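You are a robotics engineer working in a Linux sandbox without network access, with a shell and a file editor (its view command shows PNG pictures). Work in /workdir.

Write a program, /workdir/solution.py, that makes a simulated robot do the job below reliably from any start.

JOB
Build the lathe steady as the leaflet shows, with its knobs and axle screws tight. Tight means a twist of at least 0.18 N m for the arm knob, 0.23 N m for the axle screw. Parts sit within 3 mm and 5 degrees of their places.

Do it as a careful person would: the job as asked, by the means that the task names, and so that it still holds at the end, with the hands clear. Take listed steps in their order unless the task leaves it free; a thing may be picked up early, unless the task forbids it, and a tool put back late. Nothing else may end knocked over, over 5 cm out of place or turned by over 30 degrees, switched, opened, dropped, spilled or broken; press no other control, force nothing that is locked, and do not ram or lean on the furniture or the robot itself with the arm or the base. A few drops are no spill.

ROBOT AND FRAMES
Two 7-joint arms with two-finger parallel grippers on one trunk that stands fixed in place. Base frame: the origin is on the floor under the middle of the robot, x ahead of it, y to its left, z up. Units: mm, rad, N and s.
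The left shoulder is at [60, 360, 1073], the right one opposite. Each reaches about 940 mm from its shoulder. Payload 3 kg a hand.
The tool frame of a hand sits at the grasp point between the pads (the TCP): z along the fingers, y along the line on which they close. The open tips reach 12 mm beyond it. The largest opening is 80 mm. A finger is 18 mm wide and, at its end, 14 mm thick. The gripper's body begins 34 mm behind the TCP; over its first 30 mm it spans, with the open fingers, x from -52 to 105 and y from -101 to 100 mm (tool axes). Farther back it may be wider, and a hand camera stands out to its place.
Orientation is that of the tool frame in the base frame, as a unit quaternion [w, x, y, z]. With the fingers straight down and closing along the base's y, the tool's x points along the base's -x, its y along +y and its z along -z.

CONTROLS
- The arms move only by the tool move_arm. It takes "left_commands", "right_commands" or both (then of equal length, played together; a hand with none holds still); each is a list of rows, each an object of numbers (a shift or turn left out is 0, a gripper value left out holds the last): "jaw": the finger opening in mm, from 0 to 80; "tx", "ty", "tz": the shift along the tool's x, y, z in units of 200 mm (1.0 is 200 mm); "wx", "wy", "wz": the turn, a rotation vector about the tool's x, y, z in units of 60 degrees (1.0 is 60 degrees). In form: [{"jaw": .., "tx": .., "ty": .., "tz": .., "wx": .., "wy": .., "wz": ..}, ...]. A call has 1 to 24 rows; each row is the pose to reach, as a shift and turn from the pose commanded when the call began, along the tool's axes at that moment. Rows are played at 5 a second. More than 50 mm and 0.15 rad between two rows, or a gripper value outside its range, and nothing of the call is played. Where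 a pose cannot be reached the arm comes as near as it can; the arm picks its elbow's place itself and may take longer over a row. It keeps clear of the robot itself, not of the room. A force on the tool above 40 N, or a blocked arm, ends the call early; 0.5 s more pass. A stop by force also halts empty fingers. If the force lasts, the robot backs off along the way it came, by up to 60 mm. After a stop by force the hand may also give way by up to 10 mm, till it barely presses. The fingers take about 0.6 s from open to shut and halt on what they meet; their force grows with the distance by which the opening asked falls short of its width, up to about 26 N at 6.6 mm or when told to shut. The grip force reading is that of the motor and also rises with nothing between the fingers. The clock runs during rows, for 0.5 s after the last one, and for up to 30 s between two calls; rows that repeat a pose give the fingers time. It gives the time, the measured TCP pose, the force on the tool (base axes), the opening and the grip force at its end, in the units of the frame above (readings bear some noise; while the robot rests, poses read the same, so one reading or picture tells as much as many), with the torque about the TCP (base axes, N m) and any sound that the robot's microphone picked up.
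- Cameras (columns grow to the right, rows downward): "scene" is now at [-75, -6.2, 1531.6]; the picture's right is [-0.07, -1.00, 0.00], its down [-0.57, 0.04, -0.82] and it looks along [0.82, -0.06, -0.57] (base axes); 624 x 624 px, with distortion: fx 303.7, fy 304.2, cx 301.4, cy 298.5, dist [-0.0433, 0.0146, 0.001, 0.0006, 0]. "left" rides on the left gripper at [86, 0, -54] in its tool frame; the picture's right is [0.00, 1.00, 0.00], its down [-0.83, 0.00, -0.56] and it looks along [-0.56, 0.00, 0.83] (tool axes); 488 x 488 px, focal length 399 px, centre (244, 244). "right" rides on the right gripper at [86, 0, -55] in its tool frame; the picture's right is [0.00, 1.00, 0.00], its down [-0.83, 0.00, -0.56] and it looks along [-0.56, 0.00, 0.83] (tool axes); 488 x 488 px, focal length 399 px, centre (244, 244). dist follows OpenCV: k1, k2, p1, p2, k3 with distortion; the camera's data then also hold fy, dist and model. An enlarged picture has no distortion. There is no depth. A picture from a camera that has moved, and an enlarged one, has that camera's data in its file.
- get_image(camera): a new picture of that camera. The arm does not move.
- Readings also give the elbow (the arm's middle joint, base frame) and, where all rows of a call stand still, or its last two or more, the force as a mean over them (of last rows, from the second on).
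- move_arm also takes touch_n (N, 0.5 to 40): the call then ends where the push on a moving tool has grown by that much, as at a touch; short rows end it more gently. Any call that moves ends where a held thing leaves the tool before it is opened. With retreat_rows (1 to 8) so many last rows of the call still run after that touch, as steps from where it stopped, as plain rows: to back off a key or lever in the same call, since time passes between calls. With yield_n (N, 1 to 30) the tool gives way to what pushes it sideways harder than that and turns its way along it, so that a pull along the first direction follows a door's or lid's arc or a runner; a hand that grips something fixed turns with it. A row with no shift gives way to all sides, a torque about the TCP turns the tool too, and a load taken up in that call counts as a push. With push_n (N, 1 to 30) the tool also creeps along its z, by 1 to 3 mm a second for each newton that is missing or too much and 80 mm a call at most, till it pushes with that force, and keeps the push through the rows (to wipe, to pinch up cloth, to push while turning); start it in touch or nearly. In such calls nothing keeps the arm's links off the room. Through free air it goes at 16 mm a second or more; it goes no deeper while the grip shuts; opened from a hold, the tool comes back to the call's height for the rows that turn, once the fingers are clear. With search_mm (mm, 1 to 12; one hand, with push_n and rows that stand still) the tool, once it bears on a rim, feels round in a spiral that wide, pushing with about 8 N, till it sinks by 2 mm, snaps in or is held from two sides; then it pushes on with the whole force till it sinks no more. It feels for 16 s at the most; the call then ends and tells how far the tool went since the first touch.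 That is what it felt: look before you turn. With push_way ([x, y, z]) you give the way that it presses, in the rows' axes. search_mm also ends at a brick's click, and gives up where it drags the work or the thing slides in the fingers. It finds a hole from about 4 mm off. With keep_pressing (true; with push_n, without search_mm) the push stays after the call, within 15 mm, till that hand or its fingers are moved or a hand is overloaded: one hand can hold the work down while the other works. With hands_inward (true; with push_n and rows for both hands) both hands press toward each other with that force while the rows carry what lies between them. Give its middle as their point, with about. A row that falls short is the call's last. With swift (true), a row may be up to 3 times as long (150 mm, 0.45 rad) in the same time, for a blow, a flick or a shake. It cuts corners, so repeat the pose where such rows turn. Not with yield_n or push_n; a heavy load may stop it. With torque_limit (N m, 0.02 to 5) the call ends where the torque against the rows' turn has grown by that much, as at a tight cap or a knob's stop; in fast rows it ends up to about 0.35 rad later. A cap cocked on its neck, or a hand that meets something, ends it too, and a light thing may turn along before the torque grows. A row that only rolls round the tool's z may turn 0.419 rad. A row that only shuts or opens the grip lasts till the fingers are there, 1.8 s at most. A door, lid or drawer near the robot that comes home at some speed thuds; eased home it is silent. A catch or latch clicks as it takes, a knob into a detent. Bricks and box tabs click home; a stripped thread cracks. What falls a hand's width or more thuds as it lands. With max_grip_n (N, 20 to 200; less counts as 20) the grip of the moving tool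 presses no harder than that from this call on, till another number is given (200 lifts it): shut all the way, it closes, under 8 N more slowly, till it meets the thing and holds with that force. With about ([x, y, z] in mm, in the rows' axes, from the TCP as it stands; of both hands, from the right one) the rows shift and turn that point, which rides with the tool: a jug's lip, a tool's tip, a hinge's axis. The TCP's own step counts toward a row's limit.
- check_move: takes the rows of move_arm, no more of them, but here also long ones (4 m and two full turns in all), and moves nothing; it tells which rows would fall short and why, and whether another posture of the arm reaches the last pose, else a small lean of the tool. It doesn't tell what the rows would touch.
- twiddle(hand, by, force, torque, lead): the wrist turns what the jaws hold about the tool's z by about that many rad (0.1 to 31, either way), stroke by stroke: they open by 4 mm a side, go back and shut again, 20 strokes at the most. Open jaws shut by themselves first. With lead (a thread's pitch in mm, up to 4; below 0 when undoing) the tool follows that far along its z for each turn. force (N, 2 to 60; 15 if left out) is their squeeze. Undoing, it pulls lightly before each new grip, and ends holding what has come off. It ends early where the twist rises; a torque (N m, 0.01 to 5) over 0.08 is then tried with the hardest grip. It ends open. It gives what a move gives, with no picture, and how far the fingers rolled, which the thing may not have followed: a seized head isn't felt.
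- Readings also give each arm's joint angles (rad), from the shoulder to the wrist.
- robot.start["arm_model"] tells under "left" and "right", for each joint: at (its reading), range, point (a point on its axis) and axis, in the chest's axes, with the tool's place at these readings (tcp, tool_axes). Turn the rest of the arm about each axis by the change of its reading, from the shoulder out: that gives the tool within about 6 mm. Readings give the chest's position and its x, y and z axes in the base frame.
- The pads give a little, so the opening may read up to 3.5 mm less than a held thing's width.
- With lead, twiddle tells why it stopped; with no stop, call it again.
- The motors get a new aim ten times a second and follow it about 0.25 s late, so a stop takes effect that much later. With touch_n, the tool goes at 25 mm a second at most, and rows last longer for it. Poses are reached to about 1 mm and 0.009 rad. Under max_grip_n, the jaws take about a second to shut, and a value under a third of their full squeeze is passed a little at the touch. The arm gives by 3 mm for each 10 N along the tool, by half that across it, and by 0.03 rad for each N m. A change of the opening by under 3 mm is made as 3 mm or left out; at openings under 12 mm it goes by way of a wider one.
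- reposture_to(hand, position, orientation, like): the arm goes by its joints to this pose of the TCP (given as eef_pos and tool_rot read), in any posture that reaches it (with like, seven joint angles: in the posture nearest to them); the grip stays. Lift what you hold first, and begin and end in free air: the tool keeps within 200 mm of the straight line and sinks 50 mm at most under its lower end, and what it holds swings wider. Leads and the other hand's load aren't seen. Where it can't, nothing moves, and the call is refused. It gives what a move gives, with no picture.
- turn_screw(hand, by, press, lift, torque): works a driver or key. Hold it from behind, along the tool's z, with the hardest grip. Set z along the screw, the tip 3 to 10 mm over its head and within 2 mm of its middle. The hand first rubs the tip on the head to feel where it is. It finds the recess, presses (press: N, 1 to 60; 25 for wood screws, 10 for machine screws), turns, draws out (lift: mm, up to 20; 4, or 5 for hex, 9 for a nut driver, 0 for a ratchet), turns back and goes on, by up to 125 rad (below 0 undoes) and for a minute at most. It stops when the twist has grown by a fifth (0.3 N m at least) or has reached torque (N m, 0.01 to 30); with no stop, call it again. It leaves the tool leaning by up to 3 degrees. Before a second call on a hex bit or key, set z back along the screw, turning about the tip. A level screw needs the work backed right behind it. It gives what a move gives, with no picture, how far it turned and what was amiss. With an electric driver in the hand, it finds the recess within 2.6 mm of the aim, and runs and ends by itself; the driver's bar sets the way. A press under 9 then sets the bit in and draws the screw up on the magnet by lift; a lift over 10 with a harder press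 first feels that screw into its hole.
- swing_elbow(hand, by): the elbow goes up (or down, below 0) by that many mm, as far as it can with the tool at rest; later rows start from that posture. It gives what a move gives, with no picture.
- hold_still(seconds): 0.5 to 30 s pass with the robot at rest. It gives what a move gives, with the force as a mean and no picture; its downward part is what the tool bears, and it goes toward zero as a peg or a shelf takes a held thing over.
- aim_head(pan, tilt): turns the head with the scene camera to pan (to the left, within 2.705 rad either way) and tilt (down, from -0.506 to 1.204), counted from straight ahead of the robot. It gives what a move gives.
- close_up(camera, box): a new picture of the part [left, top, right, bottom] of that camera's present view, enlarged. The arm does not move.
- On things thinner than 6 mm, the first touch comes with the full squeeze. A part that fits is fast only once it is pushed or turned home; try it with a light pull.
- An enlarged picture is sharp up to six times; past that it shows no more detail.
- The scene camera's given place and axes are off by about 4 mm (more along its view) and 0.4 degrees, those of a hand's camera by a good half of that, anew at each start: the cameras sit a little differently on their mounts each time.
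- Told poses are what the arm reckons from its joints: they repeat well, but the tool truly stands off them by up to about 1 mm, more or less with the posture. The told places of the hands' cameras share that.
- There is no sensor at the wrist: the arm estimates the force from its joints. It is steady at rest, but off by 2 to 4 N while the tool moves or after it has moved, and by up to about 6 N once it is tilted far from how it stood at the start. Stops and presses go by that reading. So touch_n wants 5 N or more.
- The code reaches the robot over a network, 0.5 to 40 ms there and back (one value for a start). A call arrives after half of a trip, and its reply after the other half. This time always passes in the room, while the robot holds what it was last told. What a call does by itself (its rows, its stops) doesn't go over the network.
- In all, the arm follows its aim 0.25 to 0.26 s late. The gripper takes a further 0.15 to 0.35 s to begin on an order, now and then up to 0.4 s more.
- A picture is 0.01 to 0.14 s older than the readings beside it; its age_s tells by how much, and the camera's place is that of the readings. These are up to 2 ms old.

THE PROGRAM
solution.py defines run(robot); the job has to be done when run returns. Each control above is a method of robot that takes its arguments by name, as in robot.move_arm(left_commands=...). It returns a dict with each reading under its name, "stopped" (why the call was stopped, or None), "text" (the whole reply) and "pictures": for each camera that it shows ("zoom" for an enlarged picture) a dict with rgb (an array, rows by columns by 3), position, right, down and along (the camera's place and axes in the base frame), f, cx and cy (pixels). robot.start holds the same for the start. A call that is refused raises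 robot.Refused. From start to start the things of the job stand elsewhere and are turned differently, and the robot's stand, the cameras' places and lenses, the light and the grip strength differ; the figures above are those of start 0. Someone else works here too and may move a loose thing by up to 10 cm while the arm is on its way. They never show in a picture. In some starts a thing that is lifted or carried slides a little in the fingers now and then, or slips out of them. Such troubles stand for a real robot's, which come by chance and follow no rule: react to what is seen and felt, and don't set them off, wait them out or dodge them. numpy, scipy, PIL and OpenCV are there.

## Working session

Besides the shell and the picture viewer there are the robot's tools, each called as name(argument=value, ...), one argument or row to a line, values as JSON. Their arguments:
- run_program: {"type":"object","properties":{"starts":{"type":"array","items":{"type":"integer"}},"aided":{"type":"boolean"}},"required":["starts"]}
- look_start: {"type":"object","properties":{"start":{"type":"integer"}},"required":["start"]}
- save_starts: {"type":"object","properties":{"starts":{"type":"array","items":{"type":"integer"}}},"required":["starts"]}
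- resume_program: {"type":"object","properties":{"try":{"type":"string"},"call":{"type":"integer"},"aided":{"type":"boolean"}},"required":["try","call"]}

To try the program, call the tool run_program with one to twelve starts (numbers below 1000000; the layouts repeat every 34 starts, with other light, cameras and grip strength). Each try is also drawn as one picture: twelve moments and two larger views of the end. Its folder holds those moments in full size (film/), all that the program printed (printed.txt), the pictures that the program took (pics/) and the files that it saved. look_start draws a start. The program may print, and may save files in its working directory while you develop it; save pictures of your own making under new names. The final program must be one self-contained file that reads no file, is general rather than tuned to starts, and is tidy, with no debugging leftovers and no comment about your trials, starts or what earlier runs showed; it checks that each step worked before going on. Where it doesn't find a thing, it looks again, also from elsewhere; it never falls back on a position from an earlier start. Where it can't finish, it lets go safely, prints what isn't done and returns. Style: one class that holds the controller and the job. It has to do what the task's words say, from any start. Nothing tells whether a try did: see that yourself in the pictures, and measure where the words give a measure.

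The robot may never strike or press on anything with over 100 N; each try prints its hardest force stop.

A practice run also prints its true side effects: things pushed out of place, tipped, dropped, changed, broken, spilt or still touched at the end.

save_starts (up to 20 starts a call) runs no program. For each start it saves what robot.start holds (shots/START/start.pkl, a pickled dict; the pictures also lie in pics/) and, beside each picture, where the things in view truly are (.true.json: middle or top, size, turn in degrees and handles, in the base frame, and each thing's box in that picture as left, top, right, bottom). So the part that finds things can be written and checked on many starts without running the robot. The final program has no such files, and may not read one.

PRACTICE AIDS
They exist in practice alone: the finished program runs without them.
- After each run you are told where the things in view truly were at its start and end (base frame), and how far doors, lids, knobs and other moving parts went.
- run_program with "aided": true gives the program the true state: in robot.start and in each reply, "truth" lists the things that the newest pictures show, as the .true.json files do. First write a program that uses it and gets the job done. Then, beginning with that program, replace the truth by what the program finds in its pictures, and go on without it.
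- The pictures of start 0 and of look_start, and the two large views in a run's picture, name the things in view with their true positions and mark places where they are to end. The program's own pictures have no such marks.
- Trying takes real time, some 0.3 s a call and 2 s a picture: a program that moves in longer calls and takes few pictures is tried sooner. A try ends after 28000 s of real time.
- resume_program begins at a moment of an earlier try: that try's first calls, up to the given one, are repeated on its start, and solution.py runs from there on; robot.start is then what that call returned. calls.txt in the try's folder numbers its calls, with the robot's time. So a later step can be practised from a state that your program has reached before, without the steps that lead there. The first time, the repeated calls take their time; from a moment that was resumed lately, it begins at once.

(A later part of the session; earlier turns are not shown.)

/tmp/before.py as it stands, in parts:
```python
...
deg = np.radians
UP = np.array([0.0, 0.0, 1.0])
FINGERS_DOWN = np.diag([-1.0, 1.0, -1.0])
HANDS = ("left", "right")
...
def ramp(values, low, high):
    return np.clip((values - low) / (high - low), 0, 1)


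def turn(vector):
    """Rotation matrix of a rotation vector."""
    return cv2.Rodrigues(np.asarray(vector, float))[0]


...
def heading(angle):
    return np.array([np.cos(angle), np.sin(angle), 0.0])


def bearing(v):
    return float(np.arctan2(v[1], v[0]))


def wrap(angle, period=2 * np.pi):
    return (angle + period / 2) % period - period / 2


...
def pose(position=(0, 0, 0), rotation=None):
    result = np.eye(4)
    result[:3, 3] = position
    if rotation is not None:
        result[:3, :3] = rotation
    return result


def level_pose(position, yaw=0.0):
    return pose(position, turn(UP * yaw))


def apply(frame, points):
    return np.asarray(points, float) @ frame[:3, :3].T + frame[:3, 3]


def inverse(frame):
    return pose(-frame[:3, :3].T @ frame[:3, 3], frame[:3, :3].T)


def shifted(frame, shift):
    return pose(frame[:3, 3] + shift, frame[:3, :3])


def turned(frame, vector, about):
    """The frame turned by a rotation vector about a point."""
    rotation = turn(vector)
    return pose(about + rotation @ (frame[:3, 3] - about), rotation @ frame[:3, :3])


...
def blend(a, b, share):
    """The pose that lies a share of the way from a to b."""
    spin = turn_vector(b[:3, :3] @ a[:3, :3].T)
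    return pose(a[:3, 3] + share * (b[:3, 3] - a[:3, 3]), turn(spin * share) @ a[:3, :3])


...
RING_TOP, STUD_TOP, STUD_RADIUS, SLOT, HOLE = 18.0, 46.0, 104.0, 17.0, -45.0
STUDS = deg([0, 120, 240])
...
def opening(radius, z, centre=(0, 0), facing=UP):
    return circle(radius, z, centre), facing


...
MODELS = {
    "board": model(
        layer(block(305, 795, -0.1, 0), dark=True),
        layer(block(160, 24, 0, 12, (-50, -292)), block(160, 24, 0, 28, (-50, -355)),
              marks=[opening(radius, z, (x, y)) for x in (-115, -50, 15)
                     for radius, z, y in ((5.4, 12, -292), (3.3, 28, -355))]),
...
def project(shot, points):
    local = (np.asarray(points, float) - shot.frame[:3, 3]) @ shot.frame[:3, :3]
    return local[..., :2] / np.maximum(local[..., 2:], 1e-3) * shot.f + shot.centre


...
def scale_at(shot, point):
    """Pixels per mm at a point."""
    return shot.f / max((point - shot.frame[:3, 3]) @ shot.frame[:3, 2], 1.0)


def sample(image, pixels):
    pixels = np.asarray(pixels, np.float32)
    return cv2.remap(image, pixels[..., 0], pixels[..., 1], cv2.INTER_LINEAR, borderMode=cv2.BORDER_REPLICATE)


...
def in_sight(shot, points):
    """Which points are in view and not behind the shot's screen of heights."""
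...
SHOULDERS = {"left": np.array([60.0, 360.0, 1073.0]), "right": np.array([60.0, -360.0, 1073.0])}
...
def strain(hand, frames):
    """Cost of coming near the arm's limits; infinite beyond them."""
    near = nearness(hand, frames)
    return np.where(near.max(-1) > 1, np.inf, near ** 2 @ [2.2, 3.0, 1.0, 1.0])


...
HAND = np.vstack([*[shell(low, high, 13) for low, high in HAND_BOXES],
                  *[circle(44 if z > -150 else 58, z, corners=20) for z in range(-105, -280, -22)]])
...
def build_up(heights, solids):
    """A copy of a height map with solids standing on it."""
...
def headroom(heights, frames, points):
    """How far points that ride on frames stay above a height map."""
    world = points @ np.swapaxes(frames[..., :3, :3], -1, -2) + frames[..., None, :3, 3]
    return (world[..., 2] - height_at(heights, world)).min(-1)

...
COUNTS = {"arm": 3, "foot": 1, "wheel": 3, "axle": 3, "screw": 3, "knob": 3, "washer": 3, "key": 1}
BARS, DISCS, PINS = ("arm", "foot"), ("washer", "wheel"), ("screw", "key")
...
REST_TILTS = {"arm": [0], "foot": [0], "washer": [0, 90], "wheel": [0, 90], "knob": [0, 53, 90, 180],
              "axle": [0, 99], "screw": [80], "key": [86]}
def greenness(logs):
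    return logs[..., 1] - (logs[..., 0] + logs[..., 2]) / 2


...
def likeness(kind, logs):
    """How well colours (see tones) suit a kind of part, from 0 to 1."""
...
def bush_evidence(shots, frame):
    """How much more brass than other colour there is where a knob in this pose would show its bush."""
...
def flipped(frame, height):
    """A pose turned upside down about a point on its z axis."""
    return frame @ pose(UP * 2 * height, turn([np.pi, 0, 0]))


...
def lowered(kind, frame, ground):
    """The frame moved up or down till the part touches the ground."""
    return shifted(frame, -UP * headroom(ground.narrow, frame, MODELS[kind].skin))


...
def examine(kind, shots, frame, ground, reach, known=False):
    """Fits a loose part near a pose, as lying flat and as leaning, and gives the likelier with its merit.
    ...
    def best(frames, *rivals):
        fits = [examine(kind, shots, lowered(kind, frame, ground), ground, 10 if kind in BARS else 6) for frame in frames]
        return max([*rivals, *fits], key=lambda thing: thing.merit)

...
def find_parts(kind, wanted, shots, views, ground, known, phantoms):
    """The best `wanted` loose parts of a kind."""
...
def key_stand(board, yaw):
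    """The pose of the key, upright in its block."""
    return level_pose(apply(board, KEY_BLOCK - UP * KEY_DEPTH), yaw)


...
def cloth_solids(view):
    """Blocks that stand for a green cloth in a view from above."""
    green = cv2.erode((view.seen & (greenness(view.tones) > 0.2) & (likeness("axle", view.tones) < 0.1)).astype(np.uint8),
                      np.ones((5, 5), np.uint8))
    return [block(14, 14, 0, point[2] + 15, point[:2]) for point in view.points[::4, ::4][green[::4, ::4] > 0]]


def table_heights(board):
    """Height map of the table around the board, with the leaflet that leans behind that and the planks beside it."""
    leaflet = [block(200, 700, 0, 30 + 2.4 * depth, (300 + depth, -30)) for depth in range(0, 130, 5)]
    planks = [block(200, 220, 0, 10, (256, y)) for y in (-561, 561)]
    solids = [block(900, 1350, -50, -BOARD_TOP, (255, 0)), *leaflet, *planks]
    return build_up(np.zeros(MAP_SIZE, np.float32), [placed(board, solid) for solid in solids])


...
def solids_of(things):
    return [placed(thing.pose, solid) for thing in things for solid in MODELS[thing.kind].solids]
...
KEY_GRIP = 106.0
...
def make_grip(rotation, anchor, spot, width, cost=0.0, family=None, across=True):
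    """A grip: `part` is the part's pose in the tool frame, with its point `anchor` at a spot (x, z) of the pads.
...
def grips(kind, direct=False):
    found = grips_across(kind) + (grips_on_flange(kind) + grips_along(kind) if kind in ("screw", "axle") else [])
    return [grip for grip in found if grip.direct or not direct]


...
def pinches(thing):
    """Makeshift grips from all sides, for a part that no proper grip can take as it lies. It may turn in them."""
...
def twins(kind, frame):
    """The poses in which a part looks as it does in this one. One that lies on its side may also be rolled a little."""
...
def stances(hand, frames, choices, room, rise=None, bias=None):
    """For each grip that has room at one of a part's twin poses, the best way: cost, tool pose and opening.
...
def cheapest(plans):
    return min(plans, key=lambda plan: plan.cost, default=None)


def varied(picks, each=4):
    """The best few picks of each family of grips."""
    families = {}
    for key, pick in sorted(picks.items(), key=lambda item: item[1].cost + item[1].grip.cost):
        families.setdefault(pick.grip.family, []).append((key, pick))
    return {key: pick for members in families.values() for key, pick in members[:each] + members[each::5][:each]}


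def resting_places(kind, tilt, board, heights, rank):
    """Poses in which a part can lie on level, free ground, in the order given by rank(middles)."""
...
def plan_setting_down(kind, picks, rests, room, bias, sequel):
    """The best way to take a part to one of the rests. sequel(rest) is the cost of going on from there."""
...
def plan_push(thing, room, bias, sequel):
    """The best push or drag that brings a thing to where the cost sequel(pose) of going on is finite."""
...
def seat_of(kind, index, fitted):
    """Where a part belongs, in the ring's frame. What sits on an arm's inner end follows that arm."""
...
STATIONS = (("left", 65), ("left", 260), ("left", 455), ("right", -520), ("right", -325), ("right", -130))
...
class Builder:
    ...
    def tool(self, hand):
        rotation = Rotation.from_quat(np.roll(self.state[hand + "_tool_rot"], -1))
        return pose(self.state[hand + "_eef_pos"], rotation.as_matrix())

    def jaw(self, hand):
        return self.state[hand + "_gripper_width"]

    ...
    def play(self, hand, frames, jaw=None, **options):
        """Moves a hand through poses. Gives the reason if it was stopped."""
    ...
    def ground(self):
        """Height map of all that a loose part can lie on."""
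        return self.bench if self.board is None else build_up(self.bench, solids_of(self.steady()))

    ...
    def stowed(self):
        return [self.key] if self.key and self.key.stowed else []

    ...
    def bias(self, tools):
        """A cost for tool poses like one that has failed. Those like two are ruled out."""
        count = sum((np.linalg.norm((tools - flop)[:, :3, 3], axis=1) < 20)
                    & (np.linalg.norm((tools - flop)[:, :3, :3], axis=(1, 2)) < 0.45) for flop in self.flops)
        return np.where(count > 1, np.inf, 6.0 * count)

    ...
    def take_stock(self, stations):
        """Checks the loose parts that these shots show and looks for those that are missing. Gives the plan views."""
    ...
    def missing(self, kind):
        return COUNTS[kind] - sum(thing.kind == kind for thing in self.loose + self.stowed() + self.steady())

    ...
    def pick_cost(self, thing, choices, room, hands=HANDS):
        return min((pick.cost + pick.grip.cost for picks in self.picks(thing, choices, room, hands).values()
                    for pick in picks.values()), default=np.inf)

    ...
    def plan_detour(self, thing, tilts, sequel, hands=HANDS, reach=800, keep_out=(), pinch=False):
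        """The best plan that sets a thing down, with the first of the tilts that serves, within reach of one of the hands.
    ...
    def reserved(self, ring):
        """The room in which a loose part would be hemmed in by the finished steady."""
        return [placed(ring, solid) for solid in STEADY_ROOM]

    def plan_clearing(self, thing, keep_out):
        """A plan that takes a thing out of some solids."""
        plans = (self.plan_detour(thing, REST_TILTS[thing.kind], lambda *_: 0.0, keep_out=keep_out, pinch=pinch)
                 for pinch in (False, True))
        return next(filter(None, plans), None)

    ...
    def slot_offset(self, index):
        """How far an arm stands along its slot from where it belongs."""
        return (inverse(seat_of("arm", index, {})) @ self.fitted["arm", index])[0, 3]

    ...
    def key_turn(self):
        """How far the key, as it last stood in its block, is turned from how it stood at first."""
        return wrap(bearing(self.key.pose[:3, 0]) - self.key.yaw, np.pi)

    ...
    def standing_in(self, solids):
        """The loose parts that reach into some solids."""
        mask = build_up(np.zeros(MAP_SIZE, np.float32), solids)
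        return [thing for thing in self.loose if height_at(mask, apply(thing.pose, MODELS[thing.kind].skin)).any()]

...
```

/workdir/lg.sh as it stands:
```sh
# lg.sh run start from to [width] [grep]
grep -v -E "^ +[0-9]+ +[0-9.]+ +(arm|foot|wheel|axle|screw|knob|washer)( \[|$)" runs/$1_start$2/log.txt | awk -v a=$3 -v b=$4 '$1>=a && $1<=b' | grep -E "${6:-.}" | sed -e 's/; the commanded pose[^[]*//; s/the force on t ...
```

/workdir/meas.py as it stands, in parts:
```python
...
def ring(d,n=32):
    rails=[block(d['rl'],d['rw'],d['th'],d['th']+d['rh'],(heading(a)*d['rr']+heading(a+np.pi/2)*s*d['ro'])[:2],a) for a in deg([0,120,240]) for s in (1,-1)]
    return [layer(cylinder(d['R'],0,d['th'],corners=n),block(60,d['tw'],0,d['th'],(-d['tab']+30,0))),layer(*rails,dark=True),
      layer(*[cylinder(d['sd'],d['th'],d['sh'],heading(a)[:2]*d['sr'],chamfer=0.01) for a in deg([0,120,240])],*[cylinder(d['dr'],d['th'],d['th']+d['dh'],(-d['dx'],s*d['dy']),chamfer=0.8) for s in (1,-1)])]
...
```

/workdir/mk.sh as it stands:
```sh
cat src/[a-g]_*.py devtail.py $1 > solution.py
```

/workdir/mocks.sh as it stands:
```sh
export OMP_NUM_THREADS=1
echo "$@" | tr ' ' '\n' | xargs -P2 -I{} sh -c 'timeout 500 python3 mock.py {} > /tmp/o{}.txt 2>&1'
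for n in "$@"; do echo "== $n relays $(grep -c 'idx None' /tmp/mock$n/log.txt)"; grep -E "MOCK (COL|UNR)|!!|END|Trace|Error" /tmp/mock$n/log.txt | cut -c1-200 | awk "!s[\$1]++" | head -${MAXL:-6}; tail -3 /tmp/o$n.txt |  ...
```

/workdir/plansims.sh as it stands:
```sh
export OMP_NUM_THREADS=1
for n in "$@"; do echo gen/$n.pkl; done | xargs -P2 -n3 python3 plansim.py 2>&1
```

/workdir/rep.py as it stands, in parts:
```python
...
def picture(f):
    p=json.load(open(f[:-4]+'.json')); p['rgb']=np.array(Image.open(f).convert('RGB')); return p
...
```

```bash
cd /workdir && cat > /tmp/e.py <<'E'
R = {
('c_fit',151): '''    shifts, guesses = np.array(list(product(grid, grid, [0]))), []
    span = normals[few] * 2.5 * scale_at(shot, frame[:3, 3])''',
('c_fit',247): '''                               for frame, points, pixels, normals, weights in sets]
                              + [change[:3] / 6, change[3:6] / 12])''',
('d_space',10): '''    """Shoulder-to-wrist distance, wrist bend, last joint's angle and forearm twist at tool poses, elbow up."""''',
('d_space',71): '''    rows = np.maximum(np.linalg.norm(steps[:, :3, 3], axis=1) / 44,
                      np.linalg.norm(steps[:, :3, :3], axis=(1, 2)) / 0.18)''',
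('d_space',90): '''    corners = (np.abs(points[:, 0]) > 8.9) & ((points[:, 1] == 0) | (points[:, 1] == points[:, 1].max()))
    points = points[(points[:, 2] > 4) | corners]''',
('e_find',63): '''        yellow = (green - 0.03 * warmth) * (1 if kind == "foot" else -1)
        return ramp(warmth, 0.2, 0.32) * (0.5 + 0.5 * ramp(yellow, -0.02, 0.02))''',
('e_find',64): '''    yellow = (green - 0.13 * warmth) * (1 if kind == "axle" else -1)
    return ramp(warmth, 0.3, 0.55) * (0.2 + 0.8 * ramp(yellow, -0.03, 0.03))''',
('e_find',71): '''    shares = [likeness(kind, sample(shot.tones, project(shot, points)[None])[0][in_sight(shot, points)])
              for shot in shots]''',
('e_find',161): '''        sides = first.pose, flipped(first.pose, shape.solids[1].frame[2, 3])
        first.pose = max(sides, key=lambda side: bush_evidence(shots, side))''',
('e_find',176): '''        fits = [examine(kind, shots, lowered(kind, frame, ground), ground, 10 if kind in BARS else 6)
                for frame in frames]''',
('e_find',180): '''    for _ in range(2 if kind in BARS else kind == "screw"):  # a long part also fits fairly well if shifted lengthwise''',
('e_find',243): '''        centre_seen = centre + (view.eye - centre) * lift / (view.eye - centre)[2]
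        yield best[peak], centre_seen, [rotations[index] for index in set(chosen)]''',
('e_find',302): '''    green = view.seen & (greenness(view.tones) > 0.2) & (likeness("axle", view.tones) < 0.1)
    green = cv2.erode(green.astype(np.uint8), np.ones((5, 5), np.uint8))''',
('e_find',303): None,
('f_plan',29): '''    return Bag(part=part, tool=inverse(part), width=width, cost=cost, family=family, across=across, direct=False,''',
('f_plan',30): '''               rise=0.0, doubt=[1.5, 0.1, 1.5, 0.01, 0.05, 0.01], reading=(max(1.5, width - 5), width + 1.2))''',
('f_plan',42): '''        padded = (np.abs(edge[:, 0]) < 8.3) & (edge[:, 2] > -4.5) & (edge[:, 2] < 11)
        lengths.append(padded.mean() * np.ptp(hold.span))''',
('f_plan',77): '''                    grip.doubt = ([1.5, 0.1, 1.5, 0.003, 0.02, 0.003] if kind in BARS
                                  else [0.3, 0.1, 2, 0.003, 0.01, 0.01])''',
('f_plan',87): '''            for tilt in (*range(45, 136, 9), *range(-135, -44, 9))
            for spot in product((0, -3.5, 3.5, -6, 6), (6, 8, 9.5))]''',
('f_plan',93): '''    return [make_grip(turn([deg(skew), 0, 0]), shape.middle, spot, shape.height,
                      8 + 0.2 * abs(spot[0]) + 0.2 * spot[1], (skew, 1), False)''',
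('f_plan',113): '''    misses = [np.where(contacts, place, np.inf).min(2).max(0) - np.where(contacts, place, -np.inf).max(2).min(0)
              for place in (x, z)]''',
('f_plan',127): '''        tool = (turn(UP * (bearing(outward) + deg(yaw))) @ FINGERS_DOWN
                @ turn([0, deg(tilt), 0]) @ turn([deg(roll), 0, 0]))''',
('f_plan',134): '''                between = anchor + rotation[1] * (high + low) / 2
                grip = make_grip(rotation, between, spot, np.ceil(high - low), cost, (tilt, roll), False)''',
('f_plan',154): '''    way_round = np.pi * (frame[:3, 0] @ heading(deg(160)) > 0)
    grip = make_grip(FINGERS_DOWN @ turn(UP * way_round), UP * KEY_GRIP, (0, 0), 20.0)''',
('f_plan',160): '''    """The tool pose for the key's frame, leaned toward the robot as the reach asks, by up to `most` degrees."""''',
('f_plan',162): '''    tools = [turned(frame, axis * lean, apply(frame, UP * pivot)) @ inverse(part)
             for lean in deg(np.arange(0, most + 0.1, 0.5))]''',
('f_plan',233): '''        best.setdefault(id(grip),
                        Bag(hand=hand, grip=grip, tool=tools[index], opening=openings[index], cost=cost[index]))''',
('f_plan',297): '''            cost = (3 * strain(hand, lane).max() + lean + (levels[start] - points[:, 2].min()) / 10
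                    + np.max(bias(lane[:1])))''',
('f_plan',303): '''    """Ways to draw a thing along under the shut fingertips, which press as near to its middle as they reach."""''',
('f_plan',311): '''        lane = np.array([shifted(tool, np.r_[tool[:2, 3], top - 4] - edge + way * step)
                         for step in np.linspace(0, length, 8)])''',
('f_plan',313): '''        if not np.isfinite(cost):
            continue
        spare = min(headroom(room[2], lane, tips).min(), headroom(room[7], lane, HAND).min())''',
('f_plan',352): '''    bare = [RING_TOP + sum(MODELS[kind].height for kind in ("arm", "washer") if (kind, index) in fitted)
            for index in range(len(STUDS))]''',
('f_plan',379): '''            spin = wrap(bearing(frame[:3, 0]) - bearing(ring[:3, 0]))
            away = np.linalg.norm(frame[:3, 3] - ring[:3, 3]) / 60 + abs(spin)''',
('g_ctrl',13): '''WIGGLE = ((1, 0), (2, 0), (2, 0), (0, 0), (-2, 0), (-2, 0), (-1, 2), (1, 2), (1, 0), (1, -2), (-1, -2),
          (0, 0), (0, 0), (0, 0))''',
('g_ctrl',144): '''        parts = [Bag(kind=kind, pose=ring @ frame) for (kind, _), frame in self.fitted.items()]
        return [Bag(kind="ring", pose=ring), *parts]''',
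('g_ctrl',152): '''        things = [thing for thing in self.loose + self.stowed() if id(thing) not in skipped]
        return build_up(self.ground(), solids_of(things))''',
('g_ctrl',173): '''        return Bag(frame=tool @ self.cameras[hand].frame, image=image, size=np.array(image.shape[1::-1]),''',
('g_ctrl',174): '''                   f=picture["f"], centre=np.array([picture["cx"], picture["cy"]]) - 0.5, tool=tool, jaw=self.jaw(hand),''',
('g_ctrl',197): '''                rise = 0.0 if self.board is None else (self.ring - found.pose)[2, 3]
                self.ring = shifted(found.pose, UP * rise)''',
('g_ctrl',228): '''        return [(hand, y) for hand, y in STATIONS
                if any(abs(self.home[1, 3] + 12 + y - frame[1, 3]) < 190 for frame in frames)]''',
('g_ctrl',242): '''        cloth = [solid for view in self.take_stock(stations) for solid in cloth_solids(view)]
        self.table = build_up(table_heights(board), cloth)''',
('g_ctrl',276): '''                found = find_parts(kind, self.missing(kind), tiles, views, relief, known + solids_of(self.loose),
                                   self.phantoms)''',
('g_ctrl',333): '''        guesses = product((0, 20, 40), (0, 3)) if kind == "knob" else [(0, 0)]
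        starts = [level_pose(UP * rise, deg(spin)) for spin, rise in guesses]''',
('g_ctrl',399): '''        starts += [turned(shifted(held.part, UP * slide), [0, deg(angle), 0], UP * 5)
                   for angle, slide in product(swings, (0, 6))]''',
('g_ctrl',441): '''        """A stance made to suit a part's poses on the bench and in the hand, or None if there is no room for that.''',
('g_ctrl',514): '''        """The ways to take a thing with one of some grips or, with none given, by pinching it: by hand."""''',
('g_ctrl',515): '''        frames = thing.pose[None] if choices is None else twins(thing.kind, thing.pose)
        choices = pinches(thing) if choices is None else choices''',
('g_ctrl',530): '''        """The best plan that sets a thing down within reach of one of the hands, with the first tilt that serves.''',
('g_ctrl',536): '''        picks = self.picks(thing, None if pinch else grips(thing.kind), room)
        picks = {hand: varied(own) for hand, own in picks.items()}''',
('g_ctrl',541): '''            spans = [np.min([np.hypot(*(middles - SHOULDERS[hand])[:, :2].T) for hand in group], 0)
                     for group in (picks, hands)]''',
('g_ctrl',548): '''            rests = resting_places(thing.kind, tilt, self.board, taken, rank)
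            plan = plan_setting_down(thing.kind, picks, rests, room, self.bias,''',
('g_ctrl',565): '''        """Plans for a thing that cannot be gripped: its neighbours are moved, or it is pinched or pushed free."""''',
('g_ctrl',574): '''        yield self.plan_detour(thing, REST_TILTS[thing.kind], lambda moved, room: self.pick_cost(moved, choices, room),
                               pinch=True)''',
('g_ctrl',575): '''        push = plan_push(thing, room, self.bias,
                         lambda frame: self.pick_cost(Bag(kind=thing.kind, pose=frame), choices, room))''',
('g_ctrl',581): '''            return dict(enumerate(key_stand(self.board, self.key.yaw + deg(angle)) for angle in (45, 60, -50)))''',
('g_ctrl',588): '''        goals = {index: {hand: stances(hand, twins(kind, seat), grips(kind, True), room, None, self.bias)
                         for hand in HANDS}''',
('g_ctrl',606): '''            choices = [grip for grip in grips(kind) if grip.across and -64 < grip.family[0] <= 0]
            return self.pick_cost(thing, choices, room, hands)''',
('g_ctrl',608): '''        detours = [self.plan_detour(thing, REST_TILTS[kind][:1], mounting, hands) for thing in things]
        yield cheapest(filter(None, detours))''',
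('g_ctrl',664): '''        """Tries spot after spot till a held pin goes into its hole, which is `depth` deep. Gives whether it did."""''',
('g_ctrl',674): '''        """Lowers the held part by the last `depth` of its way, feeling for the opening. Gives whether it is home."""''',
('g_ctrl',688): '''        if kind == "arm" or height > 1.2 and kind in BARS + DISCS:  # else the fingertips catch on the seat as they open''',
('g_ctrl',704): '''        """Closes a hand around a seat, which sets a cocked part straight. Gives whether the part is felt or seen."""''',
('g_ctrl',755): '''        return (abs(self.slot_offset(index)) > 1.5 and (miss > 2.6 or not clamped)''',
('g_ctrl',756): '''                and ("axle", index) not in self.fitted and self.resets.count((index, clamped)) < (2 if clamped else 5))''',
('g_ctrl',899): '''            sways = [heading(row * np.pi / 3) * deg(0.8) * rounds + UP * deg(3) * np.sin(row * np.pi / 2)
                     for row in range(18)]''',
('g_ctrl',915): '''        """Puts the key back into its block, turned as it was. One that has fallen comes there by a planned stance."""''',
('g_ctrl',917): '''        yaw = (bearing((stance.tool @ stance.grip.part)[:3, 0]) if stance
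               else bearing(self.key.pose[:3, 0]) - self.key_turn())''',
('g_ctrl',959): '''        parts = [Bag(kind=kind, pose=ring @ seat_of(kind, index, {}))
                 for kind in ORDER for index in range(COUNTS[kind])]''',
('g_ctrl',961): '''        return [thing for thing in self.standing_in(self.reserved(ring))
                if self.pick_cost(thing, grips(thing.kind, True), room) > 8]''',
('g_ctrl',979): '''            plans = (self.plan_clearing(thing, lane + self.reserved(goal)) for thing in blockers)
            plan = next(filter(None, plans), None)''',
('g_ctrl',1005): '''        way = [blend(start, goal, share) @ stance.grip.tool for share in np.linspace(0, 1, 16)[1:]]
        stopped = self.play(hand, way, touch_n=25)''',
}
for f in {k[0] for k in R}:
    L = open(f'src/{f}.py').read().split('\n')
    for (g, n), t in R.items():
        if g == f: L[n-1] = t
    open(f'src/{f}.py', 'w').write('\n'.join(l for l in L if l is not None))
E
python3 /tmp/e.py; grep -nE '.{121,}' src/*.py | cut -c1-200; diff <(cat /tmp/before.py) <(cat src/[a-g]_*.py) | grep -A3 -B3 -E "doubt=\[1.5, 0.1|erode|f=picture|resets.count" | cut -c1-150; ./mk.sh; ./mocks.sh 1005 1012;  ./plansims.sh 2001 2002 2003 2004 2005 2006 | cut -c1-200
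```

```text
>         centre_seen = centre + (view.eye - centre) * lift / (view.eye - centre)[2]
>         yield best[peak], centre_seen, [rotations[index] for index in set(chosen)]
937,938c947,948
<     green = cv2.erode((view.seen & (greenness(view.tones) > 0.2) & (likeness("axle", view.tones) < 0.1)).astype(np.uint8),
<                       np.ones((5, 5), np.uint8))
---
>     green = view.seen & (greenness(view.tones) > 0.2) & (likeness("axle", view.tones) < 0.1)
>     green = cv2.erode(green.astype(np.uint8), np.ones((5, 5), np.uint8))
990,991c1000,1001
<     return Bag(part=part, tool=inverse(part), width=width, cost=cost, family=family, across=across, direct=False, rise=0.0,
<                doubt=[1.5, 0.1, 1.5, 0.01, 0.05, 0.01], reading=(max(1.5, width - 5), width + 1.2))
---
>     return Bag(part=part, tool=inverse(part), width=width, cost=cost, family=family, across=across, direct=False,
>                rise=0.0, doubt=[1.5, 0.1, 1.5, 0.01, 0.05, 0.01], reading=(max(1.5, width - 5), width + 1.2))
1003c1013,1014
<         lengths.append(((np.abs(edge[:, 0]) < 8.3) & (edge[:, 2] > -4.5) & (edge[:, 2] < 11)).mean() * np.ptp(hold.span))
---
--
>         things = [thing for thing in self.loose + self.stowed() if id(thing) not in skipped]
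>         return build_up(self.ground(), solids_of(things))
1515,1516c1544,1545
<         return Bag(frame=tool @ self.cameras[hand].frame, f=picture["f"], image=image, size=np.array(image.shape[1::-1]),
<                    centre=np.array([picture["cx"], picture["cy"]]) - 0.5, tool=tool, jaw=self.jaw(hand),
---
>         return Bag(frame=tool @ self.cameras[hand].frame, image=image, size=np.array(image.shape[1::-1]),
>                    f=picture["f"], centre=np.array([picture["cx"], picture["cy"]]) - 0.5, tool=tool, jaw=self.jaw(hand),
1539c1568,1569
<                 self.ring = found.pose if self.board is None else shifted(found.pose, UP * (self.ring - found.pose)[2, 3])
---
--
>         """Closes a hand around a seat, which sets a cocked part straight. Gives whether the part is felt or seen."""
2097,2098c2141,2142
<         return (abs(self.slot_offset(index)) > 1.5 and (miss > 2.6 or not clamped) and ("axle", index) not in self.fitted
<                 and self.resets.count((index, clamped)) < (2 if clamped else 5))
---
>         return (abs(self.slot_offset(index)) > 1.5 and (miss > 2.6 or not clamped)
>                 and ("axle", index) not in self.fitted and self.resets.count((index, clamped)) < (2 if clamped else 5))
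2241c2285,2286
<             sways = [heading(row * np.pi / 3) * deg(0.8) * rounds + UP * deg(3) * np.sin(row * np.pi / 2) for row in range(18)]
---
== 1005 relays 11
 811 1400.7 END undone [] real 76 cpu 74
== 1012 relays 7
 768 1351.4 END undone [] real 71 cpu 70
2004.pkl ok 13s wa slide ar wa kn kn ax ax wh sc sc sc
2001.pkl ok 18s wa slide ar wa kn kn ax ax PUSH-wheel sc sc sc
2005.pkl ok 11s wa slide ar ar wa kn kn ax wh sc sc sc
2002.pkl ok 10s slide ar wa kn kn ax sc PINCH sc sc
2006.pkl ok 10s wa slide ar wa kn ax ax ax sc
2003.pkl ok 13s slide ar ar wa kn kn kn ax ax ax ax sc sc
```

run_program(
  starts=[20,21,22,23],
)

```text
start 20: the program ran to its end; ended at 1661 s after 894 calls; force stops 0; side effects: none; picture: runs/036_start20/film.png
truly, at the start (base frame, mm): steady ring middle [755.0, -50.0, 772.0], turned -90.0 degrees; steady foot middle [815.0, 275.0, 764.0], turned -90.0 degrees; slotted arm middle [639.0, 305.0, 755.0], turned -104.0 degrees; clamp washer middle [655.0, 150.0, 753.0], turned 121.0 degrees; brass axle middle [741.0, -490.0, 755.0], turned 2.0 degrees; steady wheel middle [640.0, -294.0, 758.0], turned -25.0 degrees; slotted arm middle [695.0, 275.0, 755.0], turned -90.0 degrees; clamp washer middle [594.0, 47.0, 750.0], turned 20.0 degrees; brass axle middle [721.0, -368.0, 764.0], turned 171.0 degrees; steady wheel middle [779.0, -292.0, 758.0], turned -157.0 degrees; slotted arm middle [800.0, 393.0, 746.0], turned -23.0 degrees; clamp washer middle [824.0, 130.0, 753.0], turned -36.0 degrees; brass axle middle [655.0, -480.0, 755.0], turned -4.0 degrees; steady wheel middle [823.0, -457.0, 756.0], turned 85.0 degrees; arm knob middle [877.0, 310.0, 760.0], turned -90.0 degrees; axle screw middle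 [628.0, -428.0, 755.0], turned -94.0 degrees
truly, at the end (base frame, mm): steady ring middle [710.0, -41.0, 772.0], turned -63.0 degrees; steady foot middle [654.0, 67.0, 782.0], turned 27.0 degrees; slotted arm middle [756.0, -129.0, 773.0], turned -63.0 degrees; clamp washer middle [772.0, 35.0, 783.0], turned 118.0 degrees; steady wheel middle [738.0, -17.0, 793.0], turned -36.0 degrees; slotted arm middle [630.0, -47.0, 773.0], turned 177.0 degrees; clamp washer middle [764.0, -145.0, 783.0], turned 134.0 degrees; steady wheel middle [736.0, -89.0, 793.0], turned -64.0 degrees; slotted arm middle [762.0, 20.0, 773.0], turned 57.0 degrees; clamp washer middle [612.0, -47.0, 783.0], turned 18.0 degrees; steady wheel middle [675.0, -49.0, 793.0], turned -144.0 degrees; arm knob middle [612.0, -47.0, 799.0], turned 149.0 degrees; axle screw middle [675.0, -50.0, 789.0], turned 58.0 degrees; arm knob middle [764.0, -144.0, 799.0], turned 28.0 degrees; axle screw middle [738.0, -18.0, 789.0], turned 158.0 degrees; arm knob middle [772.0, 36.0, 799.0], turned -150.0 degrees
The lathe steady is built.

start 21: the program ran to its end; ended at 1661 s after 881 calls; force stops 0; side effects: none; picture: runs/036_start21/film.png
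truly, at the start (base frame, mm): steady ring middle [755.0, -50.0, 772.0], turned -90.0 degrees; steady foot middle [815.0, 275.0, 764.0], turned -90.0 degrees; slotted arm middle [624.0, 263.0, 755.0], turned 84.0 degrees; clamp washer middle [637.0, 125.0, 753.0], turned -118.0 degrees; brass axle middle [786.0, -369.0, 764.0], turned 123.0 degrees; steady wheel middle [681.0, -457.0, 755.0], turned -11.0 degrees; slotted arm middle [700.0, 252.0, 755.0], turned -86.0 degrees; clamp washer middle [886.0, 152.0, 753.0], turned -49.0 degrees; brass axle middle [682.0, -295.0, 764.0], turned -58.0 degrees; steady wheel middle [609.0, -490.0, 749.0], turned -62.0 degrees; slotted arm middle [756.0, 361.0, 754.0], turned 82.0 degrees; clamp washer middle [755.0, 165.0, 753.0], turned -90.0 degrees; brass axle middle [777.0, -439.0, 764.0], turned 42.0 degrees; steady wheel middle [775.0, -272.0, 758.0], turned -90.0 degrees; arm knob middle [658.0, 393.0, 751.0], turned -135.0 degrees; axle screw middle [733.0, -452.0, 751.0], turned -13.0 degrees
truly, at the end (base frame, mm): steady ring middle [713.0, -42.0, 772.0], turned -67.0 degrees; steady foot middle [666.0, 70.0, 782.0], turned 23.0 degrees; slotted arm middle [753.0, -133.0, 773.0], turned -67.0 degrees; clamp washer middle [759.0, -149.0, 783.0], turned 179.0 degrees; steady wheel middle [745.0, -18.0, 793.0], turned 130.0 degrees; slotted arm middle [632.0, -43.0, 773.0], turned 173.0 degrees; clamp washer middle [615.0, -41.0, 783.0], turned -143.0 degrees; steady wheel middle [676.0, -48.0, 793.0], turned -48.0 degrees; slotted arm middle [772.0, 18.0, 773.0], turned 53.0 degrees; clamp washer middle [780.0, 30.0, 783.0], turned -72.0 degrees; steady wheel middle [735.0, -92.0, 793.0], turned -66.0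 degrees; arm knob middle [781.0, 30.0, 799.0], turned 144.0 degrees; arm knob middle [759.0, -149.0, 799.0], turned 72.0 degrees; arm knob middle [615.0, -41.0, 799.0], turned 24.0 degrees; tee handle hex key middle [863.0, -340.0, 810.0], turned -90.0 degrees; buffing cloth middle [778.0, -609.0, 759.0], its own corners [[666.0, -633.0, 741.0], [773.0, -630.0, 741.0], [901.0, -531.0, 741.0], [759.0, -664.0, 762.0]], 20% lying open
The lathe steady is built.

start 22: the program ran to its end; ended at 2168 s after 1085 calls; force stops 0; side effects: none; picture: runs/036_start22/film.png
truly, at the start (base frame, mm): steady ring middle [755.0, -150.0, 772.0], turned -90.0 degrees; steady foot middle [866.0, 213.0, 764.0], turned -25.0 degrees; slotted arm middle [608.0, 166.0, 755.0], turned -72.0 degrees; clamp washer middle [714.0, 18.0, 753.0], turned 31.0 degrees; brass axle middle [629.0, -578.0, 748.0], turned 170.0 degrees; steady wheel middle [590.0, -395.0, 754.0], turned -77.0 degrees; slotted arm middle [858.0, 113.0, 755.0], turned 9.0 degrees; clamp washer middle [596.0, -94.0, 752.0], turned 153.0 degrees; brass axle middle [787.0, -577.0, 755.0], turned -31.0 degrees; steady wheel middle [705.0, -372.0, 758.0], turned -90.0 degrees; slotted arm middle [726.0, 290.0, 751.0], turned -89.0 degrees; clamp washer middle [634.0, 42.0, 753.0], turned -104.0 degrees; brass axle middle [610.0, -596.0, 755.0], turned 130.0 degrees; steady wheel middle [775.0, -372.0, 758.0], turned -90.0 degrees; arm knob middle [807.0, 292.0, 751.0], turned -52.0 degrees; axle screw middle [870.0, -373.0, 755.0], turned -16.0 degrees
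truly, at the end (base frame, mm): steady ring middle [719.0, -165.0, 772.0], turned -67.0 degrees; steady foot middle [671.0, -53.0, 782.0], turned -157.0 degrees; slotted arm middle [759.0, -258.0, 773.0], turned -67.0 degrees; clamp washer middle [620.0, -163.0, 783.0], turned 62.0 degrees; steady wheel middle [683.0, -171.0, 793.0], turned -22.0 degrees; slotted arm middle [776.0, -107.0, 773.0], turned 53.0 degrees; clamp washer middle [765.0, -271.0, 783.0], turned -99.0 degrees; steady wheel middle [749.0, -143.0, 793.0], turned -71.0 degrees; slotted arm middle [638.0, -166.0, 773.0], turned 173.0 degrees; steady wheel middle [741.0, -216.0, 793.0], turned -11.0 degrees; arm knob middle [620.0, -164.0, 799.0], turned -104.0 degrees; arm knob middle [765.0, -272.0, 799.0], turned -95.0 degrees; axle screw middle [741.0, -216.0, 789.0], turned -125.0 degrees; arm knob middle [786.0, -93.0, 799.0], turned 147.0 degrees; axle screw middle [682.0, -171.0, 789.0], turned 76.0 degrees; tee handle hex key middle [864.0, -441.0, 810.0], turned -90.0 degrees
Setback: the arm on the ring is out of reach
Setback: the arm on the ring is out of reach
Setback: the arm on the ring is out of reach
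Setback: the arm on the ring is out of reach
Setback: the arm on the ring is out of reach
Setback: the screw is not in the fingers
The lathe steady is built.

start 23: the program ran to its end; ended at 1892 s after 972 calls; force stops 0; side effects: none; picture: runs/036_start23/film.png
truly, at the start (base frame, mm): steady ring middle [755.0, -100.0, 772.0], turned -90.0 degrees; steady foot middle [815.0, 225.0, 764.0], turned -90.0 degrees; slotted arm middle [626.0, 201.0, 755.0], turned 99.0 degrees; clamp washer middle [848.0, 100.0, 753.0], turned 157.0 degrees; brass axle middle [792.0, -524.0, 748.0], turned -175.0 degrees; steady wheel middle [592.0, -395.0, 755.0], turned -99.0 degrees; slotted arm middle [695.0, 225.0, 755.0], turned -90.0 degrees; clamp washer middle [898.0, 103.0, 753.0], turned 85.0 degrees; brass axle middle [794.0, -394.0, 764.0], turned 22.0 degrees; steady wheel middle [699.0, -351.0, 758.0], turned 146.0 degrees; slotted arm middle [746.0, 267.0, 755.0], turned 80.0 degrees; clamp washer middle [602.0, 40.0, 753.0], turned 175.0 degrees; brass axle middle [618.0, -438.0, 764.0], turned 92.0 degrees; steady wheel middle [854.0, -483.0, 758.0], turned 60.0 degrees; arm knob middle [834.0, 349.0, 751.0], turned -15.0 degrees; axle screw middle [805.0, -565.0, 746.0], turned 140.0 degrees
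truly, at the end (base frame, mm): steady ring middle [717.0, -121.0, 772.0], turned -66.0 degrees; steady foot middle [667.0, -10.0, 782.0], turned 24.0 degrees; slotted arm middle [758.0, -211.0, 773.0], turned -66.0 degrees; clamp washer middle [619.0, -122.0, 783.0], turned 61.0 degrees; steady wheel middle [682.0, -127.0, 793.0], turned -45.0 degrees; slotted arm middle [774.0, -60.0, 773.0], turned 54.0 degrees; clamp washer middle [783.0, -48.0, 783.0], turned 169.0 degrees; steady wheel middle [740.0, -169.0, 793.0], turned 108.0 degrees; slotted arm middle [636.0, -124.0, 773.0], turned 174.0 degrees; clamp washer middle [766.0, -227.0, 783.0], turned 96.0 degrees; steady wheel middle [748.0, -97.0, 793.0], turned -139.0 degrees; arm knob middle [619.0, -122.0, 799.0], turned -100.0 degrees; axle screw middle [740.0, -170.0, 789.0], turned 46.0 degrees; arm knob middle [783.0, -48.0, 799.0], turned -96.0 degrees; arm knob middle [765.0, -227.0, 799.0], turned 90.0 degrees; tee handle hex key middle [863.0, -391.0, 810.0], turned -90.0 degrees
Setback: the knob is not where it was
The lathe steady is built.
```

```bash
cd /workdir; ls runs/036_start22 | grep -v -E '^f[0-9]{4}|^state' ; ls runs/036_start22/film | head -20; tail -qn1 runs/036_*/log.txt; n=$(grep '!!' runs/036_start22/log.txt | head -1 | awk '{print $1}'); ./lg.sh 036 22 $((n-45)) $((n+5)) 230 | head -70; grep -E 'arm[0-9] ' runs/036_start22/log.txt | cut -c1-120 | tail -22
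```

```text
calls.txt
film
film.png
log.txt
pics
printed.txt
solution.py
00_0s.png
01_59s.png
02_139s.png
03_198s.png
04_311s.png
05_483s.png
06_752s.png
07_992s.png
08_1225s.png
09_1432s.png
10_1766s.png
11_2168s.png
 894 1661.3 END undone [] real 2341 cpu 95
 881 1661.2 END undone [] real 2391 cpu 91
1085 2168.4 END undone [] real 3302 cpu 161
 972 1892.3 END undone [] real 2845 cpu 93
 376 707.2 shut 27.0
 377 708.2 * {'torque_limit': 0.18} [ 619.4 -167.5 808.3] yaw49 lean0>114 F [1.0, 2.4, 0.5] Tz -0.03 w 27.0 row 3: the torque grew by the amount asked
 378 713.9 * twiddle {'by': 0.8, 'torque': 0.3, 'lead': 1.0} [ 619.3 -167.5 808.2] yaw3 lean0>91 F [0.5, 0.7, 0.7] Tz 0.06 w 42.2 None ['fingers rolled: 0.803', 'strokes: 1']
 382 718.6 shut 27.0
 383 723.4 * {'torque_limit': 0.18} [ 619.3 -168.2 806.9] yaw140 lean0>133 F [2.8, -1.5, 0.3] Tz -0.08 w 27.0 row 21: the torque grew by the amount asked
 384 735.9 * twiddle {'by': 0.8, 'torque': 0.3, 'lead': 1.0} [ 619.5 -168.1 806.9] yaw138 lean0>114 F [0.5, 0.6, 0.3] Tz 0.08 w 42.2 the twist at the wrist rose to the torque asked for ['fingers rolled: 0.017', 'strokes: 2']
 387 739.5 fit sight_ring d [-2.26 -1.69 -0. ] r [-2.2] match 0.79/523 of 55 74 64 78 53
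 387 739.5 fit seat_in d [-0.65 -0.02 0. ] r [-0. 0. 0.] match 0.53/249
 387 739.5 arm2 True at [-0.53 -0.32] yaw 0.3 hole [-0.53 -0.56] 0.89/377 0.88/249 0.58/255 0.55/244
 387 739.5 fit see_seated d [ 0.11 0.19 -0.57] r [22.8] match 0.91/91 of 28 28 91 91 48 40
 387 739.5 >add knob
 387 739.5 <plan PLAN idx None cost 6.7 | knob [833.6 50.3 748.4] tilt0.0>157 yaw41.5 m0.80 | pick left [832.6 50.7 767.3] yaw-18 lean18>-18 g(18, 0)[-1.1 0. 18.8] open44 | put left [615.4 45.3 768.1] yaw-120 lean18>-120 g(18, 0)[
 390 749.0 seen knob [833.8 51.1 748.4] tilt0.0>146 yaw41.2 m0.87 d [0.16 0.76 0. ]
 393 753.9 lower left off [-0.14 0.05 1.34] rot 0.3 F [0.2, 0.5, 0.2] str 697
 394 755.2 shut 27.0
 395 757.3 <pick True 
 397 761.0 fit see_held d [-0.74 -0.02 0.26] r [-0.1 -0. -0.1] match 0.62/106 of 
 400 766.0 lower left off [-0.23 -0.13 -0.28] rot 0.5 F [0.8, 0.9, -0.3] str 568
 402 769.5 <plan PLAN idx 1 cost 2.5 | knob [614.8 44.2 748.5] tilt0.3>168 yaw-119.6 m0.80 | pick right [614.7 44.2 767.5] yaw120 lean0>-11 g(0, 0)[ 0. 0. 19.] open44 | put right [780.9 -89.5 806.7] yaw55 lean0>122 g(0, 0)[ 0. 0. 
 405 778.2 seen knob [615.6 46.2 748.4] tilt0.0>-30 yaw-119.7 m0.82 d [ 0.86 2. -0.04]
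 408 783.4 lower right off [-0.26 -0.1 -0.33] rot 0.3 F [0.5, 1.6, 0.9] str 608
 409 785.2 shut 27.0
 410 787.3 <pick True 
 410 787.3 >mount 1
 411 788.7 * swing_elbow {'by': 300} [615.6 47. 822.4] yaw119 lean0>-30 F [-0.2, 0.8, 0.4] Tz -0.23 w 27.0 None ['right hand out of reach, approached as far as the arm can: row 1']
 413 791.5 fit see_held d [ 0.44 -0. -0.32] r [ 0. -0.6 -0.1] match 0.78/104 of 
 414 791.5 fit sight_ring d [1.46 0.21 0.07] r [0.2] match 0.92/613 of 
 414 791.5 fit seat_in d [0.15 0.13 0. ] r [ 0. -0. -0.] match 0.93/219
 417 795.7 lower right off [-0.24 -0.96 0.28] rot 0.4 F [-3.7, -2.3, 2.3] str 687
 417 795.7 <insert True 
 418 797.9 * {'push_n': 5} [783.2 -89.2 813.1] yaw-84 lean0>-42 F [-1.2, -2.2, 5.6] Tz -0.09 w 27.0 None 
 421 802.2 fit sight_ring d [ 1.14 -1.37 0.02] r [0.1] match 0.56/735 of 55 55 41 41 40
 421 802.2 fit seat_in d [ 0.67 0.41 -0. ] r [-0. 0. -0.] match 0.59/240
 421 802.2 arm1 True at [-1.59 -0.75] yaw -0.0 hole [-1.59 -0.73] 0.77/432 0.81/194 0.82/193 0.66/201
 421 802.2 fit see_seated d [-0.5 0.94 0.19] r [40.] match 0.89/94 of 38 27 27 23 87 88
 421 802.2 >centre_arm 1
 421 802.2 !! centre_arm RuntimeError('the arm on the ring is out of reach') 
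 421 802.2 >regroup
 130  242.5    arm0 True at [1.37 0.3 ] yaw 0.1 hole [1.37 0.2 ] 0.68/328 0.98/288 0.69/276 0.74/293
 148  275.8    arm2 True at [-0.32  0.03] yaw 0.5 hole [-0.32 -0.34] 0.87/291 0.97/336 0.67/311 0.68/321
 182  337.4    arm1 True at [ 0.84 -0.29] yaw -0.2 hole [ 0.84 -0.13] 0.94/316 0.99/271 0.67/281 0.75/264
 198  360.8    arm0 True at [1.1  0.31] yaw -0.5 hole [1.11 0.7 ] 0.86/312 0.85/263 0.56/263 0.56/263
 214  384.5    arm1 True at [ 0.49 -0.37] yaw -0.2 hole [ 0.49 -0.24] 0.80/385 0.89/293 0.64/291 0.60/281
 234  415.5    arm2 True at [-0.32  0.06] yaw 0.5 hole [-0.32 -0.32] 0.80/391 0.85/242 0.52/238 0.58/245
 252  445.7    arm0 True at [1.33 0.23] yaw -0.1 hole [1.33 0.33] 0.90/321 0.91/231 0.68/224 0.64/222
 254  451.5   arm0 True at [1.18 0.4 ] yaw -0.4 hole [1.18 0.69] 0.76/341 0.96/218 0.63/215 0.67/219
 308  564.7   arm0 True at [1.86 0.3 ] yaw -0.2 hole [1.86 0.46] 0.77/360 0.84/201 0.54/197 0.62/204
 326  596.6    arm2 True at [-0.44  0.13] yaw 0.5 hole [-0.44 -0.23] 0.87/349 0.84/248 0.54/251 0.56/244
 329  604.0   arm2 True at [-0.31  0.19] yaw 0.2 hole [-0.31  0.03] 0.88/426 0.81/209 0.47/206 0.51/211
 387  739.5   arm2 True at [-0.53 -0.32] yaw 0.3 hole [-0.53 -0.56] 0.89/377 0.88/249 0.58/255 0.55/244
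 421  802.2    arm1 True at [-1.59 -0.75] yaw -0.0 hole [-1.59 -0.73] 0.77/432 0.81/194 0.82/193 0.66/201
 528  974.2   arm1 True at [ 0.25 -0.38] yaw -0.2 hole [ 0.25 -0.22] 0.61/427 0.93/230 0.71/224 0.69/226
 577 1077.4   arm1 True at [-0.9  -1.35] yaw -0.3 hole [-0.9  -1.15] 0.67/345 0.87/231 0.67/231 0.64/230
```

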